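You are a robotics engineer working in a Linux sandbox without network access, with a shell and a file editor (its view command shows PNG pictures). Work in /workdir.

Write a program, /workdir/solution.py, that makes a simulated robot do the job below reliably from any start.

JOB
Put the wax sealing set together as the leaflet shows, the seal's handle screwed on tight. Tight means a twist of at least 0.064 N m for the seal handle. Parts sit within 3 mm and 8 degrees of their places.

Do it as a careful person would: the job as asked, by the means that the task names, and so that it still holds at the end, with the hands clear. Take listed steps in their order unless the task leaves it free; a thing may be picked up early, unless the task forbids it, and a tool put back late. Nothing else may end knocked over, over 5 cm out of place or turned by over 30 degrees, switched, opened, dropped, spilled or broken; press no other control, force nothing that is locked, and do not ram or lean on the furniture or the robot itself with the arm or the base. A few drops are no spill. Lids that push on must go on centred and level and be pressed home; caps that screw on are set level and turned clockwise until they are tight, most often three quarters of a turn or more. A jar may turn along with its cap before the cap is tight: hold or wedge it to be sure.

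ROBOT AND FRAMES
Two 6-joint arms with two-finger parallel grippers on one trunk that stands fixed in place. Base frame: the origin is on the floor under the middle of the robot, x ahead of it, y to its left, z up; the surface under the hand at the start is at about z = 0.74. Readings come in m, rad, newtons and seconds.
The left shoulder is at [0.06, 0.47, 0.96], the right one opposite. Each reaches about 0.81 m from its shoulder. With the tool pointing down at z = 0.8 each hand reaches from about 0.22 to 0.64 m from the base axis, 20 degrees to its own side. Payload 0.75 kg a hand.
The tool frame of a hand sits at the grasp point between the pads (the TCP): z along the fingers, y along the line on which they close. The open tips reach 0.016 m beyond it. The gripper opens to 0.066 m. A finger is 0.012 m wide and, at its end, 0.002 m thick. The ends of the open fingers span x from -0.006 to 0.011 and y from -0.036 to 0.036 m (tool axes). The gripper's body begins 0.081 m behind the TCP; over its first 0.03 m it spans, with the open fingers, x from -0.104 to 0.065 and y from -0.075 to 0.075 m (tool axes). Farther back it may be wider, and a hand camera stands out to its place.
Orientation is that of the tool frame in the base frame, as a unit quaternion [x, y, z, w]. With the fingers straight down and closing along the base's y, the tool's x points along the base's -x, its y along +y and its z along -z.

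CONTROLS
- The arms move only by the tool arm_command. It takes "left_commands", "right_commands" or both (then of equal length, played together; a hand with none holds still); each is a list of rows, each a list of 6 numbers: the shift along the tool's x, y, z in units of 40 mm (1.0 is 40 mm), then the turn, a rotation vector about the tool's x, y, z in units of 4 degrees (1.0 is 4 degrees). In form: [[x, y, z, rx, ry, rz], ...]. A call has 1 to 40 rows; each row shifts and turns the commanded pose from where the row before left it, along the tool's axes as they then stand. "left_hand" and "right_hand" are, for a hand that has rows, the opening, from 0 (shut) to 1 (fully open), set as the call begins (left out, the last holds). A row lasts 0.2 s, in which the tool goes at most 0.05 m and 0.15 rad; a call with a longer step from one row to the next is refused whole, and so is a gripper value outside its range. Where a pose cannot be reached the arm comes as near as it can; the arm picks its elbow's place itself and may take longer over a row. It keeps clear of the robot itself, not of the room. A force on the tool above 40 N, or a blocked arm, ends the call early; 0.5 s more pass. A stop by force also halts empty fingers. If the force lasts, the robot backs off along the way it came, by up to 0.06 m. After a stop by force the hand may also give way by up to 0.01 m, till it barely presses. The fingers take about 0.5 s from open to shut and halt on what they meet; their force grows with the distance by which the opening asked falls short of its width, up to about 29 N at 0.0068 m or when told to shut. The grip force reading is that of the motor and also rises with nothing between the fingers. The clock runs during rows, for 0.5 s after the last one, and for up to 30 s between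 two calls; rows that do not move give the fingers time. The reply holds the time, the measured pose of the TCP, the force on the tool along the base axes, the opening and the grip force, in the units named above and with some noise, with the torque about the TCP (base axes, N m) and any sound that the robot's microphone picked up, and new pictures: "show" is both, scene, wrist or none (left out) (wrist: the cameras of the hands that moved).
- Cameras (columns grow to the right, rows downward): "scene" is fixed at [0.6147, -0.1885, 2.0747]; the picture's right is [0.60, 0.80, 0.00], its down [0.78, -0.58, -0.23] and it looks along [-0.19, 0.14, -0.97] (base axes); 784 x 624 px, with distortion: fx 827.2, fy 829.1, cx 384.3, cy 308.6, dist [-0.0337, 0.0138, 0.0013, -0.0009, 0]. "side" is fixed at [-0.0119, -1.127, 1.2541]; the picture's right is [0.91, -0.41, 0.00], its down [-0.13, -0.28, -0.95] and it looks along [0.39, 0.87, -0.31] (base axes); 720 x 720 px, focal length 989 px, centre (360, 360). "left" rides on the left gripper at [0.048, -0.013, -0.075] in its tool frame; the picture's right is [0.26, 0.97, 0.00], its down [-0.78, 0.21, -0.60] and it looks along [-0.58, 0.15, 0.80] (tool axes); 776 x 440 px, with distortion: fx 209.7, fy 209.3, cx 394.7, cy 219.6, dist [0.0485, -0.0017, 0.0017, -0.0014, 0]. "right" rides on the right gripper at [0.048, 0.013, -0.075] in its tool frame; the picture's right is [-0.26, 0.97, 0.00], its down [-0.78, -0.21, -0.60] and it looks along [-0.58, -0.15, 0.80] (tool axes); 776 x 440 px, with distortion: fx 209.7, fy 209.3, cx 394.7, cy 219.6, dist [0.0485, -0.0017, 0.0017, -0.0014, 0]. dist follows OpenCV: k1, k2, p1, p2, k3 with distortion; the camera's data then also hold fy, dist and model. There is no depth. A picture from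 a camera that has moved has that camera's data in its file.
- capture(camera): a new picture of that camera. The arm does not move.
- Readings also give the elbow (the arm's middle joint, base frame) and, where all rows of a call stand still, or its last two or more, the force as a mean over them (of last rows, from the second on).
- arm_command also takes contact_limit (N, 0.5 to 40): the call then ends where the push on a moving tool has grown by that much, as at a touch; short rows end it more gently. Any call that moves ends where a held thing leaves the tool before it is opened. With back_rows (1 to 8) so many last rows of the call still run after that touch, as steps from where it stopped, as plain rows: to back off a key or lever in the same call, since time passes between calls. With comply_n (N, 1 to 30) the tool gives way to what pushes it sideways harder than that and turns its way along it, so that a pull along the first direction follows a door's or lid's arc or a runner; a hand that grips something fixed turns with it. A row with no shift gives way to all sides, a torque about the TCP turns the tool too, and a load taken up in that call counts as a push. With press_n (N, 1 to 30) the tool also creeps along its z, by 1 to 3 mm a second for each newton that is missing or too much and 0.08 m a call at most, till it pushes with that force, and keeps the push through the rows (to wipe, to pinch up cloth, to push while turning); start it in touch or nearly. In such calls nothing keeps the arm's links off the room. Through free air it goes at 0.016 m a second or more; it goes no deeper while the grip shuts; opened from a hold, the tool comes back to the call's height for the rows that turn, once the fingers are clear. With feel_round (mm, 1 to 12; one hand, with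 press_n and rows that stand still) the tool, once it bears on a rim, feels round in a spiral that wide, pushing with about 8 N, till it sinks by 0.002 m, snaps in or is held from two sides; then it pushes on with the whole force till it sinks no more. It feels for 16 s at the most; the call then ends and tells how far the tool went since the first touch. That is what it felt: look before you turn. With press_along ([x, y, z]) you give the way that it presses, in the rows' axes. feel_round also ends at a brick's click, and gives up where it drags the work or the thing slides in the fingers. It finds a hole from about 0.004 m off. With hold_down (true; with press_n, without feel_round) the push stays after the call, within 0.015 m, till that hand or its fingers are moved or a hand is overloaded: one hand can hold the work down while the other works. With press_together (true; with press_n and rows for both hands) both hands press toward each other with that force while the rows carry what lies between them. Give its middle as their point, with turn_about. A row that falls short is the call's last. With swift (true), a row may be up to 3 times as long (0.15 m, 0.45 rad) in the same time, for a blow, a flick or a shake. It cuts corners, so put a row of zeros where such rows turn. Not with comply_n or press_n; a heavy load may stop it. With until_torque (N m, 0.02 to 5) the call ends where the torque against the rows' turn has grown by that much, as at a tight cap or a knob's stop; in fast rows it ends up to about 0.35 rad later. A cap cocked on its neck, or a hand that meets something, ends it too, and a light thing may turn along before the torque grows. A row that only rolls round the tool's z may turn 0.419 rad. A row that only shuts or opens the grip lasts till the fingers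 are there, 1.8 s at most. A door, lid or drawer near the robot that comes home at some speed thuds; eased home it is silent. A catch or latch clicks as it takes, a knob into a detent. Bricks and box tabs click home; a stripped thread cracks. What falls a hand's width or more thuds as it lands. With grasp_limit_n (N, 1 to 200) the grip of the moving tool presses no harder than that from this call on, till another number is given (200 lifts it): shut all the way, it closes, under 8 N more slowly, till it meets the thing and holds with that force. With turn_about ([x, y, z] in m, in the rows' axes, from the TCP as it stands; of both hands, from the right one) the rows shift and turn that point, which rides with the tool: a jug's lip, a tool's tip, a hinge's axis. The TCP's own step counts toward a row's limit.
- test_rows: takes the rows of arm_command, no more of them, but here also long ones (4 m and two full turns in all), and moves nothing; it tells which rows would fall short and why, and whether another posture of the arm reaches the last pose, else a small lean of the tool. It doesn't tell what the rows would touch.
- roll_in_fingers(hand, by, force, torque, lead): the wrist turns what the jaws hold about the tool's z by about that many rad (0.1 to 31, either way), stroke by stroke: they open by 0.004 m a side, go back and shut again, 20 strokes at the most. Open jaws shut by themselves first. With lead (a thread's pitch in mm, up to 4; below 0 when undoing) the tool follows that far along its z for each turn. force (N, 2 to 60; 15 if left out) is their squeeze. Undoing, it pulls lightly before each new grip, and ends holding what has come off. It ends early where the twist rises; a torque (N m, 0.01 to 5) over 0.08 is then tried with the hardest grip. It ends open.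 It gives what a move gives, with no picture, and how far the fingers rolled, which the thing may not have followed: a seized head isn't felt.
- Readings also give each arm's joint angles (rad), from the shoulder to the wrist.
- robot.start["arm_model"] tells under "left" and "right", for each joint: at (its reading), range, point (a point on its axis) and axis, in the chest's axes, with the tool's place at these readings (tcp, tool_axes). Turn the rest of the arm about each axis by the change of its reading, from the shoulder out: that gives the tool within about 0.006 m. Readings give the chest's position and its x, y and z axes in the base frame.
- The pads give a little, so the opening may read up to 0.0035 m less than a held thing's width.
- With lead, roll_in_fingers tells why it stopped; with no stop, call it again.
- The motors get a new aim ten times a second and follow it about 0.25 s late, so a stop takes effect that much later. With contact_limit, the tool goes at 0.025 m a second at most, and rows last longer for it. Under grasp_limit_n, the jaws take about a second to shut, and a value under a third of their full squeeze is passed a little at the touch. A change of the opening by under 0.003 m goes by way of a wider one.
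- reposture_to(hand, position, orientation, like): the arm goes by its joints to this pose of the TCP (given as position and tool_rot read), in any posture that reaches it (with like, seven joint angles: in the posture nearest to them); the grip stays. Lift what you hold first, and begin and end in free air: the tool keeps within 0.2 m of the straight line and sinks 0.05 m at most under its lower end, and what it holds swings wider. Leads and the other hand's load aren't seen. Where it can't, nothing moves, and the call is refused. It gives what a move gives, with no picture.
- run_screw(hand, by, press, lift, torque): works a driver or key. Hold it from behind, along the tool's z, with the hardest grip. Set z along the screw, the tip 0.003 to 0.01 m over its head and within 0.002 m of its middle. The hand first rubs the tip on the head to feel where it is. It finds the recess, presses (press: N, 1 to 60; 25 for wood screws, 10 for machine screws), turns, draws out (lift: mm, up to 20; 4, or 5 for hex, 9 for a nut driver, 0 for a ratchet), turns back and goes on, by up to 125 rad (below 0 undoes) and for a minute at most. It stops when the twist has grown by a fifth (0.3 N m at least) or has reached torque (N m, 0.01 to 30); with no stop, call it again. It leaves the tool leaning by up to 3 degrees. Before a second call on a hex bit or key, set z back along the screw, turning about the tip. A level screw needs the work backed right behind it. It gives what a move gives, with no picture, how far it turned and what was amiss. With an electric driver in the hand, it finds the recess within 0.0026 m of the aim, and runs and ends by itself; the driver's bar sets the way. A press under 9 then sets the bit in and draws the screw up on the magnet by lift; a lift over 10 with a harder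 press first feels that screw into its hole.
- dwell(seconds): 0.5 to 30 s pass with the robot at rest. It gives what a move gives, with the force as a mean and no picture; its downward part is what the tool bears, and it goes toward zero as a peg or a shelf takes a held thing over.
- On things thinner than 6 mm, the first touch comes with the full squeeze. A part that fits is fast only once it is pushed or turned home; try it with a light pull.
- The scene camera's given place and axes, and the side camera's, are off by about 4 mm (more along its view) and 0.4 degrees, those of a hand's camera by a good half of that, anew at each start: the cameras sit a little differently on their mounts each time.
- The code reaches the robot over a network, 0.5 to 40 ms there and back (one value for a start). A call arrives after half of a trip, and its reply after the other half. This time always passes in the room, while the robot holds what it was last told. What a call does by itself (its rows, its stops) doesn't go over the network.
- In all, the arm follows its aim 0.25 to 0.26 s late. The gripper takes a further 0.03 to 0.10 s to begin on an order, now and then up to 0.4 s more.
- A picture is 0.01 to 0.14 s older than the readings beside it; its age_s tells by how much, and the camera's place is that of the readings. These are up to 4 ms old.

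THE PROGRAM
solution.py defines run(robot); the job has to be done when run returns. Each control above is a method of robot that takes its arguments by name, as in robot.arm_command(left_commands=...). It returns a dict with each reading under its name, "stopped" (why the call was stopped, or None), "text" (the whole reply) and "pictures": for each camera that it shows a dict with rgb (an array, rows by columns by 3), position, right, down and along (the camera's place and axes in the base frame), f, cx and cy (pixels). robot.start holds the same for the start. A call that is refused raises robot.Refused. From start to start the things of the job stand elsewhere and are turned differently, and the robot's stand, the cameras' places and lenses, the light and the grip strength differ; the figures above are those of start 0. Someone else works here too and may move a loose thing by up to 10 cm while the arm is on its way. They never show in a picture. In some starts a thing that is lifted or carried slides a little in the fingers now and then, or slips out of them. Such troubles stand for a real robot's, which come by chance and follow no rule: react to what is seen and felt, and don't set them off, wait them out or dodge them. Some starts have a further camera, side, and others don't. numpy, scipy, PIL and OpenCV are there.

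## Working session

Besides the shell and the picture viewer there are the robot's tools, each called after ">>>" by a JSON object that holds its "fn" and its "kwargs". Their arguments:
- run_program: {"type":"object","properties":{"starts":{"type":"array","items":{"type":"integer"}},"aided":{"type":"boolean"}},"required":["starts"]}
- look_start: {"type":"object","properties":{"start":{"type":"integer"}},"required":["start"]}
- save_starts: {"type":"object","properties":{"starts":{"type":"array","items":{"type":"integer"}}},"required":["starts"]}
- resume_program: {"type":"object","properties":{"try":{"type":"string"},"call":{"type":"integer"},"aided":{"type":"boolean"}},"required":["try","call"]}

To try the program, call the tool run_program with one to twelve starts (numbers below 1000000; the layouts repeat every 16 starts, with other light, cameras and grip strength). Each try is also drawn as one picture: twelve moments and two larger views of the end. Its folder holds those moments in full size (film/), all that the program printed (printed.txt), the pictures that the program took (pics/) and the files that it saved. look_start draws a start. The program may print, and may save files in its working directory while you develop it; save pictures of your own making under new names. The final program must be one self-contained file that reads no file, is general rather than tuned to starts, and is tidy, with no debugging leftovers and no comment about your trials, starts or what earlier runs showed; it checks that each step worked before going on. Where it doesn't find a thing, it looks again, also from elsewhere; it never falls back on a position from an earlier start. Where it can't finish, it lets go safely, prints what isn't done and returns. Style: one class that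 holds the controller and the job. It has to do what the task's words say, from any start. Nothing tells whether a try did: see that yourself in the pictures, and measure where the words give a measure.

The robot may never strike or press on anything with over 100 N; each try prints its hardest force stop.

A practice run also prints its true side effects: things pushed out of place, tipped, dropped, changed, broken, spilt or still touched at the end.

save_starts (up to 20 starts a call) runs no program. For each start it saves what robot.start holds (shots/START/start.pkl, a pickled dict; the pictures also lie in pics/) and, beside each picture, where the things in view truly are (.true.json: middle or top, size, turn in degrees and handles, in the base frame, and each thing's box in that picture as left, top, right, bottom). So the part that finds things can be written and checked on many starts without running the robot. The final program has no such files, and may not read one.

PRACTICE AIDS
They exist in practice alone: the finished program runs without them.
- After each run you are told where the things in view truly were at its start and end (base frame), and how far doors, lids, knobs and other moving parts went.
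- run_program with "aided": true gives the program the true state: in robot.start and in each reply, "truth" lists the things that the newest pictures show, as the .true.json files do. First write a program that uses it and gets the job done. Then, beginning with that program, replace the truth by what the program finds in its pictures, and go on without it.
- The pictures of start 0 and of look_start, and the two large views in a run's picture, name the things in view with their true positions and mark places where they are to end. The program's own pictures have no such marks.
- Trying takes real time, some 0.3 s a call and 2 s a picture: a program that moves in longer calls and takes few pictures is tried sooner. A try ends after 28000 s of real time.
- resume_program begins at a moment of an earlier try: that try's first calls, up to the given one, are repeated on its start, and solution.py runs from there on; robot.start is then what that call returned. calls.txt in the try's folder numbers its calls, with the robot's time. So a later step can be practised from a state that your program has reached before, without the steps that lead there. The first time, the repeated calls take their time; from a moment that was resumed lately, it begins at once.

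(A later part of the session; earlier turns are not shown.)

>>> {"fn": "run_program", "kwargs": {"starts": [1], "aided": true}}

```text
start 1: the program ran to its end; ended at 374 s after 297 calls; force stops 0; side effects: none; picture: runs/011_start1/film.png
truly, at the start (base frame, m): sealing set board middle [0.516, -0.025, 0.747], turned -90.0 degrees; tealight middle [0.474, 0.135, 0.747], turned -58.0 degrees; stove pillar middle [0.384, 0.191, 0.773], turned -81.0 degrees; stove pillar middle [0.391, 0.146, 0.773], turned -81.0 degrees; stove pillar middle [0.398, 0.1, 0.773], turned -81.0 degrees; stove ring middle [0.525, -0.198, 0.745], turned -72.0 degrees; melting spoon middle [0.358, -0.158, 0.748], turned -80.0 degrees; square seal head middle [0.429, -0.224, 0.75], turned 173.0 degrees; seal handle middle [0.33, -0.021, 0.773], turned 37.0 degrees; pillar rack middle [0.394, 0.123, 0.746], turned -81.0 degrees; daisy washi roll middle [0.379, -0.454, 0.747], turned -90.0 degrees; maple washi roll middle [0.306, -0.454, 0.755], turned -90.0 degrees; letter-m type block middle [0.426, 0.33, 0.752], turned -87.0 degrees; starry washi roll middle [0.452, -0.454, 0.747], turned -90.0 degrees; sealing set leaflet middle [0.695, -0.025, 0.873], turned -90.0 degrees; letter-u type block middle [0.511, 0.335, 0.752], turned -94.0 degrees
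truly, at the end (base frame, m): sealing set board middle [0.516, -0.026, 0.747], turned -90.0 degrees; tealight middle [0.517, 0.01, 0.759], turned -60.0 degrees; stove pillar middle [0.548, 0.01, 0.775], turned -31.0 degrees; stove pillar middle [0.501, 0.037, 0.775], turned -76.0 degrees; stove pillar middle [0.5, -0.016, 0.775], turned -76.0 degrees; stove ring middle [0.516, 0.01, 0.801], turned -91.0 degrees; melting spoon middle [0.492, -0.023, 0.805], turned -125.0 degrees; square seal head middle [0.516, -0.08, 0.761], turned -90.0 degrees; seal handle middle [0.33, -0.021, 0.773], turned 37.0 degrees; sealing set leaflet middle [0.695, -0.025, 0.873], turned -90.0 degrees; pillar rack middle [0.392, 0.125, 0.746], turned -81.0 degrees; letter-w type block middle [0.376, 0.483, 0.752], turned -86.0 degrees; locking wedge middle [0.361, 0.55, 0.75], turned -10.0 degrees; letter-t type block middle [0.411, 0.41, 0.752], turned -85.0 degrees; letter-v type block middle [0.431, 0.545, 0.752], turned -95.0 degrees; letter-m type block middle [0.426, 0.33, 0.752], turned -87.0 degrees
```

```bash
cd /workdir; wc runs/011_start1/log.txt; head -130 runs/011_start1/log.txt | cut -c1-170
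```

```text
  439  5595 31078 runs/011_start1/log.txt
>look_at right [455.  49. 740.] 0.13  #2
 P1 #5 ri/80:0.99 bo/297:0.99 ra/170:0.91 pi3/83:0.96 te/65:0.88 pi2/57:0.88 pi1/20:1.00
<look_at board=0.9865 rack=0.9118 pillar 3=0.9639 tealight=0.8769 pillar 2=0.8772 pillar 1=1
>look_at right [517.2 -24.3 740. ]  #5
 P2 #7 bo/327:0.97 ra/98:0.93 pi3/54:0.85 ri/49:0.24 te/39:0.82
<look_at board=0.9725 rack=0.9286 pillar 3=0.8519 ring=0.2449 tealight=0.8205
>look_at left [455.9  49.6 740. ] 0.13  #7
 P3 #12 le/80:1.00 bo/255:0.99 sp/138:0.89 ra/60:0.88 te/60:0.88 ri/39:1.00
<look_at board=0.9922 spoon=0.8913 rack=0.8833 tealight=0.8833 ring=1
>look_at left [516.7 -24.7 740. ]  #12
 P4 #14 bo/372:0.96 he/60:0.88 sp/39:1.00
<look_at board=0.957 head=0.8833 spoon=1
>plan tealight [474.4 135.4 740. ] ..  #14
<plan cost=0.4664 hand=left grasp=[-2.9 -0.8 25.5] index=2
lean 20.0
>take tealight left [-2.9 -0.8 25.5]  #14
 P5 #16 ra/220:0.89 pi3/165:0.96 bo/136:0.99 te/92:0.84
 P6 #18 ra/192:0.88 te/184:0.83 pi3/157:0.93 bo/104:0.98
 P7 #20 te/184:0.85 ra/161:0.85 bo/100:0.98 pi3/101:0.88
 >settle left [472.1 137.5 765.5] across=0.8 height=1.3 #20
  c [ 0.  -0.9 -2.7] went [-0.9  0.2 -4.5] e [-1.   8.6 -2.4 -3.  -6.5 -4.7] F [-5.6  5.7  3.6]
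  c [ 0.7 -1.1  0.5] went [ 0.5 -0.9  0.4] e [-0.2  9.8 -4.4 -8.  -3.8  0. ] F [-5.1  4.3  2.6]
 <settle True
 P8 #23 te/185:0.81 ra/141:0.84 bo/104:0.98 pi3/84:0.89
 >grip left 0  #23
 <grip 0.0363
 P9 #25 ra/163:0.86 te/131:0.89 pi3/100:0.94 bo/55:0.98
   held tealight in hand [ 4.9  0.2 24.9] axis [-20.2   0.5] sd [0.3 0.2 0.5 1.2 0.3 3.1] on board [-159.7  -41.5    0. ] [0.1 0.8] 32.2
   truth-belief [-0.3 -0.6  0.5] tilt 0 yaw 32
 P10 #27 ra/195:0.87 pi3/151:0.95 te/131:0.95 bo/53:0.98
   held tealight in hand [ 5.1  0.1 24.7] axis [-21.7   0.3] sd [0.3 0.2 0.5 1.5 0.3 3.6] on board [-158.8  -41.8   22. ] [1.2 1.8] 32.0
   truth-belief [-0.3 -0.5  0.5] tilt 0 yaw 32
<take True
>lower tealight left board [-36.    0.   11.3] 0.0027  #27
 P11 #30 bo/283:0.93 te/130:0.91 he/57:0.88
   held tealight in hand [ 5.2  0.1 24.5] axis [-20.8  -0.6] sd [0.3 0.2 0.5 1.5 0.3 3.9] on board [-38.5   1.6  35.8] [ 0.1 -1.2] 29.8
   truth-belief [-0.5 -0.4  0.7] tilt 2 yaw 30
 P12 #32 bo/286:0.92 te/130:0.85 he/48:0.85
   held tealight in hand [ 5.1  0.1 24.5] axis [-20.5  -0.4] sd [0.2 0.2 0.4 1.5 0.2 3.9] on board [-37.   -0.3  23.2] [-0.  -0.5] 30.3
   truth-belief [ 0.  -0.6  0.3] tilt 1 yaw 30
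 >settle left [513.8  13.7 781.8] [ 5.1  0.1 24.5]  #32
  c [ 0.2 -0.7 -4.3] went [ 0.5 -1.3 -3.9] e [ -4.1   4.1   1.9  10.  -10.3 -11.2] F [-11.   12.2   3.1]
  c [-0.1  0.2 -1.6] went [ 0.  -1.5 -0.4] e [-3.7  4.6  3.4  2.2 -4.6 -0.5] F [-12.5  12.1   1.3]
  c [-0.1  1.2 -1.3] went [ 0.4  0.4 -1.3] e [-1.9  2.3  6.8 -6.2 -4.1  3. ] F [-6.3  6.3  2.5]
  c [-0.4  0.9 -0.4] went [-0.6  1.3 -1.2] e [ 2.1  2.8  8.2 -9.  -2.4  5. ] F [ 3.7 -3.2  2.2]
 <settle True
 P13 #37 bo/292:0.93 te/130:0.85 he/44:0.77
   held tealight in hand [ 5.1  0.1 24.6] axis [-20.3  -0.3] sd [0.2 0.2 0.4 1.5 0.2 3.8] on board [-35.7  -0.5  16.3] [-0.6  0.2] 30.1
   truth-belief [-0.3 -0.5  0.2] tilt 1 yaw 30
 c [ 0.3  0.2 -0.3] went [ 0.6  1.  -0.7] e [ 1.3  2.4  3.6 -2.3 -3.9  0.1] F [-10.7  10.7   1.7]
 c [-0.  -0.5  0. ] went [-0.6 -1.1 -0.4] e [-0.1 -1.  10.  -0.4 -9.  -4.8] F [-12.7  14.1   2.9]
 c [0.3 0.3 0. ] went [0.2 0.2 0.1] e [-3.2 -0.1  8.7 -0.2 -8.2 -5.3] F [-5.8  5.7  2.4]
 c [ 0.2  0.2 -2. ] went [ 0.3 -0.  -0.4] e [ -3.3   1.5  10.8   0.1 -14.9  -6. ] F [-11.8  12.8   1.9]
 c [-0.   0.2 -2. ] went [ 0.6 -0.2 -1.3] e [ -3.4   1.1  17.    1.4 -13.4  -6.5] F [-0.2  0.   2.4]
 c [-0.4  0.3  0. ] went [-0.6  0.8 -2.7] e [-3.4  1.5  6.4  2.7  1.8 -7.5] F [ 8.6 -7.6  5.8]
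 P14 #44 bo/280:0.88 te/88:0.83 he/37:0.76
   held tealight in hand [ 5.   0.1 24.6] axis [-20.5  -0.1] sd [0.2 0.2 0.4 1.5 0.2 3.8] on board [-36.3  -0.3  10.9] [0.  0.2] 29.8
   truth-belief [-0.7 -0.7  0.6] tilt 0 yaw 30
 c [ 0.2 -0.2 -1.1] went [ 0.3 -0.1 -0. ] e [-0.4  2.6 10.1  1.2 -7.4 -2.7] F [-8.5  7.9  3.2]
 c [-0.  -0.2 -1.1] went [ 0.1 -0.1  0.1] e [ -0.    3.6  11.6   0.3 -10.4  -0.4] F [-9.4 10.4  3.6]
 c [-0.1 -0.1 -1.2] went [ 0.  -0.1 -0. ] e [  0.1   4.7  12.8  -0.2 -13.    1.5] F [-0.8  0.9  4.3]
 c [-0.1 -0.  -1.2] went [ 0.1 -0.  -0.1] e [  0.5   5.5  14.2  -0.9 -15.5   3.7] F [-1.6  1.7  6.7]
 c [-0.1 -0.  -1.1] went [ 0.6 -0.5  0.2] e [  1.    7.3  13.4  -1.9 -12.1   6.1] F [ 2.2 -2.   4.7]
 P15 #50 bo/281:0.94 te/91:0.90 he/37:0.86
   held tealight in hand [ 5.2  0.1 24.6] axis [-20.9   0. ] sd [0.2 0.2 0.3 1.5 0.2 3.8] on board [-35.7   0.4  11. ] [0.  0.4] 29.7
   truth-belief [-0.3 -0.4  0.5] tilt 0 yaw 30
<lower -0.0002843
>let_go tealight left board  #50
 >grip left 0.0503  #50
 <grip 0.05
 P16 #53 bo/342:0.94 te/181:0.85
<let_go board=0.9444 tealight=0.8508
on board [-36.1   0.3  11.9] [ 0.5 -0.4] board [516.5 -25.1 740. ]
>plan pillar 1 [384.2 191.6 744.7] ..  #53
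<plan cost=0.9682 hand=left grasp=[-4.3  1.1 49.4] index=4
lean 25.0
>take pillar 1 left [-4.3  1.1 49.4]  #53
 P17 #56 ra/262:0.99 bo/122:0.98 sp/89:0.72 ri/83:0.96 pi1/81:0.98 pi2/79:0.94 pi3/67:0.96 ha/60:0.98 he/31:0.94
 P18 #58 ra/214:0.95 sp/90:0.79 pi1/81:0.96 pi2/70:0.89 pi3/60:0.93 he/30:0.87 ha/29:0.90
 P19 #60 ra/194:0.96 pi1/161:0.93 sp/93:0.81 pi2/61:0.93 pi3/56:0.91 ha/33:0.97 he/29:0.83 ri/20:0.95
 >settle left [384.3 195.8 794.4] across=0.8 height=1.3 #60
  c [ 0.8  0.7 -3.5] went [ 1.   0.3 -2.1] e [-3.4 13.9  0.2 -6.8 -6.4 -1.3] F [-2.8  1.3  3.2]
  c [ 0.1  0.5 -2. ] went [ 0.2  0.5 -1.5] e [-2.5 14.1 -0.4 -9.3 -6.7  4.6] F [-0.6  0.3  3.4]
  c [-0.   0.1 -1. ] went [ 0.6  0.5 -0.9] e [ -0.7  13.8  -0.4 -11.5  -5.7  11. ] F [-0.9  0.5  4.2]
 <settle True
 P20 #64 ra/191:0.97 pi1/161:0.91 sp/93:0.81 pi2/61:0.77 pi3/55:0.91 ha/31:0.97 he/29:0.90 ri/22:0.95
 >grip left 0  #64
 <grip 0.011
 P21 #66 ra/144:0.99 pi1/98:0.98 sp/60:0.78 pi2/33:0.85 he/29:0.93 pi3/27:0.89
   held pillar 1 in hand [16.7 -0.2 46.8] axis [-24.3   0.5] sd [0.2 0.2 0.5 0.8 0.4 1.6] on board [-216.3 -132.     4.9] [0.2 0.1] 8.9
   truth-belief [ 0.2 -0.   0.1] tilt 0 yaw 9
 P22 #68 ra/172:0.95 pi1/110:0.92 sp/57:0.81 he/25:0.92 pi3/22:0.82
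   held pillar 1 in hand [16.7 -0.1 46.8] axis [-24.2   0.2] sd [0.3 0.2 0.5 1.2 0.4 2.4] on board [-217.8 -134.7   24.7] [0.2 0.4] 9.1
   truth-belief [-0.4  0.5  0.3] tilt 1 yaw 9
<take True
>lower pillar 1 left board [-36.  31.   7.] 0.007  #68
 P23 #72 bo/283:0.96 te/181:0.76 ri/161:0.99 pi1/112:0.96 he/37:0.81
   held pillar 1 in hand [16.9 -0.2 46.6] axis [-24.2   0.2] sd [0.2 0.2 0.5 1.3 0.4 2.8] on board [-35.5  31.2  36.4] [-0.3 -0.2] 60.4
   truth-belief [-0.4 -0.1 -0.4] tilt 0 yaw 60
 P24 #74 bo/290:0.96 te/181:0.76 ri/129:0.99 pi1/113:0.91 he/26:0.88
   held pillar 1 in hand [17.  -0.2 46.5] axis [-24.2   0.2] sd [0.2 0.2 0.4 1.3 0.3 2.8] on board [-36.4  30.4  23.3] [-0.1 -0.1] 60.1
   truth-belief [ 0.4 -0.3 -0.3] tilt 0 yaw 60
 >settle left [544.5  14.1 806.4] [17.  -0.2 46.5]  #74
  c [ 0.4 -0.3 -4.4] went [-1.1  0.6 -6.8] e [ -2.9   0.5   8.   -0.8 -17.1   0.2] F [-7.8  7.5  2.8]
  c [ 1.2 -0.7  0.4] went [ 2.8 -2.1  1.1] e [-3.2  5.4 -2.3  1.1  2.8 -1.3] F [ 3.9 -3.9  2.6]
  c [-0.8  0.8 -0.4] went [-0.9  1.1 -1.8] e [-2.6  0.1  5.  -0.4 -2.  -0. ] F [-0.4 -1.   0.6]
 <settle True
 P25 #78 bo/245:0.93 te/181:0.79 ri/118:1.00 pi1/112:0.91 he/22:0.91
   held pillar 1 in hand [17.  -0.1 46.4] axis [-24.1   0.1] sd [0.2 0.2 0.4 1.3 0.3 2.8] on board [-35.9  30.6  15.5] [-0.2 -0.3] 60.0
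   truth-belief [0.  0.6 0.5] tilt 0 yaw 60
 c [ 0.3  0.1 -2. ] went [ 0.4  0.4 -0.3] e [-2.4  3.7  4.6  0.1 -4.8 -3.1] F [-4.1  3.8  1.8]
 c [ 0.  -0.2 -2. ] went [ 0.1 -0.  -0.1] e [-2.3  7.7  1.4  0.6 -4.3 -3.7] F [-3.1  2.8  2.8]
 c [-0.1 -0.2 -2. ] went [ 0.4 -0.7 -0.2] e [-2.7 12.3 -4.5  1.   2.5 -4.6] F [ 1.9 -2.3  2.4]
 c [-0.3  0.3  0. ] went [-1.   1.1 -3. ] e [-1.7  2.7  6.  -1.6 -8.1 -5.3] F [-14.   12.6   1.4]
 P26 #83 bo/237:0.93 te/182:0.77 ri/113:0.99 pi1/98:0.91 he/27:0.81
   held pillar 1 in hand [17.  -0.1 46.3] axis [-24.1   0. ] sd [0.2 0.2 0.4 1.3 0.3 2.8] on board [-36.6  30.2  11.7] [-0.   0.2] 60.1
   truth-belief [0.6 0.7 0.3] tilt 0 yaw 60
 c [ 0.5 -0.4 -4.7] went [ 0.8 -0.2 -4.4] e [ -1.1  -2.5  20.   -2.1 -23.6  -3.5] F [-13.8  12.8   3. ]
 c [ 0.  -0.3 -1.6] went [ 1.3 -1.   0.1] e [  2.    1.5  20.   -3.  -14.7  -3.4] F [ 2.9 -2.2  5.7]
 c [-0.9  0.4 -1.7] went [ 0.2 -0.4 -0.1] e [  3.    2.5  21.   -6.5 -12.3  -0.3] F [-3.4  3.6  6.8]
 c [-1.   0.7 -1.6] went [ 0.4 -0.2 -0.1] e [ 3.   4.8 18.3 -5.1 -1.6  3. ] F [2.  0.  8.9]
 c [-1.3  0.9 -1.5] went [-0.1 -0.   0.1] e [ 3.   5.1 21.2 -4.6 -0.8  1.2] F [10.5 -8.6  8.9]
 P27 #89 bo/226:0.94 te/182:0.78 ri/114:0.98 pi1/97:0.86 he/24:0.83
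   held pillar 1 in hand [17.   0.2 46.3] axis [-24.4  -0.3] sd [0.2 0.2 0.4 1.3 0.3 2.8] on board [-35.   32.2   7.4] [-0.  -0.4] 60.0
   truth-belief [-0.  -0.   0.6] tilt 1 yaw 59
<lower 0.0003694
>let_go pillar 1 left board  #89
 >grip left 0.025  #89
 <grip 0.025
 P28 #92 bo/253:0.93 te/180:0.83 pi1/81:0.94 ri/76:1.00 he/45:0.84
```

```bash
cd /workdir/runs/011_start1; ls -l --time-style=full-iso p0*.jpg film.png calls.txt solution.py | awk '{print substr($7,1,8),$9}' | awk 'NR%7==1' | tr '\n' ' '; ls -l --time-style=full-iso film.png solution.py| cut -c24-; grep -E "^on board|^<lower|<grip|^<plan|TEXT|STOP" log.txt | tr '\n' ';'; echo; sed -n '/>take ring/,$p' log.txt | grep -E "held|truth" | cut -c1-150 | awk 'NR%2{a=$0;next}{print substr(a,8),$2,$3,$4,$5,$6,$7,$8}' | sed 's/sd \[[^]]*\]//' | awk 'NR%9==1||NR%9==2||NR%9==6||NR%9==0'
```

```text
00:00:00 calls.txt 17:26:29 p006.jpg 17:27:03 p013.jpg 17:27:49 p020.jpg 17:28:31 p027.jpg 17:29:06 p034.jpg 17:29:55 p041.jpg 17:30:31 p048.jpg 17:31:23 p055.jpg 17:32:00 p062.jpg 17:32:41 p069.jpg 17:33:28 p076.jpg 17:33:59 p083.jpg t 1208843 1970-01-01 00:00:00.000000000 +0000 film.png
t   51312 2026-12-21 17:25:27.063357172 +0000 solution.py
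<plan cost=0.4664 hand=left grasp=[-2.9 -0.8 25.5] index=2; <grip 0.0363;<lower -0.0002843; <grip 0.05;on board [-36.1   0.3  11.9] [ 0.5 -0.4] board [516.5 -25.1 740. ];<plan cost=0.9682 hand=left grasp=[-4.3  1.1 49.4] index=4; <grip 0.011;<lower 0.0003694; <grip 0.025;on board [-35.6  31.6   7.4] [-0.1 -0.5] board [516.6 -25.  740.1];<plan cost=0.2274 hand=left grasp=[-1.4 -0.8 49.4] index=1; <grip 0.0109;<lower 0.0001052; <grip 0.0253;on board [-62.3 -15.5   7.2] [-0.3  0.1] board [516.7 -25.1 740.1];<plan cost=0.5989 hand=left grasp=[-2.6 -1.5 49.5] index=1; <grip 0.0112;<lower -0.000475; <grip 0.0251;on board [ -9.  -15.3   6.2] [-0.6 -0.1] board [516.8 -25.3 740.1];<plan cost=0.6376 hand=right grasp=[27.1 12.1 21.5] index=0; <grip 0.0247;<lower 0.000425; <grip 0.0387;on board [-36.2   0.6  56.3] [ 0. -0.] board [517.3 -24.7 740.1];<plan cost=0.4021 hand=right grasp=[62.1 -0.  15.7] index=0; <grip 0.0107;<lower -0.003198; <grip 0.0244;on board [-35.9  -0.6  64.9] [ 1.4 -2.3] board [517.5 -24.6 740.1];<plan cost=0.323 hand=right grasp=[ 0.1 -0.  25.3] index=0; <grip 0.0233;<lower -0.001034; <grip 0.0371;on board [53.2  0.8  8.6] [ 0.3 -0.1] board [517.5 -24.8 740.1];
 ring in hand [ 4.7 28.8 20.2] axis [-19.6   0.5]  on board [174.6   9.1  -0.1] [-0.2  0. ] 19.8 [-0.6 -0.1 0.1] tilt 0 yaw 20
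 ring in hand [ 4.6 28.9 20.2] axis [-19.3   0.3]  on board [176.7  10.   21.1] [-0.  -0.1] 19.9 [-0.7 0. -0.1] tilt 0 yaw 20
 ring in hand [ 4.7 28.8 20. ] axis [-19.4   0.3]  on board [-34.9   0.3  59.9] [-0.2  0.3] 0.1 [-0.1 0.6 0.1] tilt 0 yaw 0
 spoon in hand [-59.7  -0.2  26.1] axis [-9.3  0.1]  on board [  92.3 -164.4   39.7] [6.9 2. ] 10.8 [0.5 0.2 1.2] tilt 6 yaw 11
 spoon in hand [-59.9   0.1  26.4] axis [-8.7  1.4]  on board [-33.9   1.7  96.5] [-0.6 -1.6] -35.3 [ 0.6 -1. 2.8] tilt 1 yaw
 spoon in hand [-59.9   0.   26.5] axis [-8.7  1.7]  on board [-34.5   0.8  87. ] [-0.6 -0.2] -35.2 [ 0.2 -1. 3.7] tilt 2 yaw
 head in hand [ 4.4  0.1 24.4] axis [-10.2  -0.5]  on board [197.7 -86.4  -0.3] [0.3 0.2] -96.3 [-0.8 -0.7 0.8] tilt 0 yaw -97
 head in hand [ 4.6  0.1 24.1] axis [-10.8   0.4]  on board [54.1 -0.4 20.7] [0.  0.1] 0.2 [-0.1 0.4 0.8] tilt 1 yaw 0
 head in hand [ 4.5  0.2 24.2] axis [-10.6   0.3]  on board [55.1  0.1 15.8] [-0.1  0.3] 0.3 [-0.1 -0.2 0.7] tilt 1 yaw 0
 head in hand [ 4.5  0.  24.2] axis [-10.5   0.3]  on board [54.1 -0.4 10.6] [-0.1  0.2] 0.0 [-0.1 0.4 0.9] tilt 1 yaw 0
```

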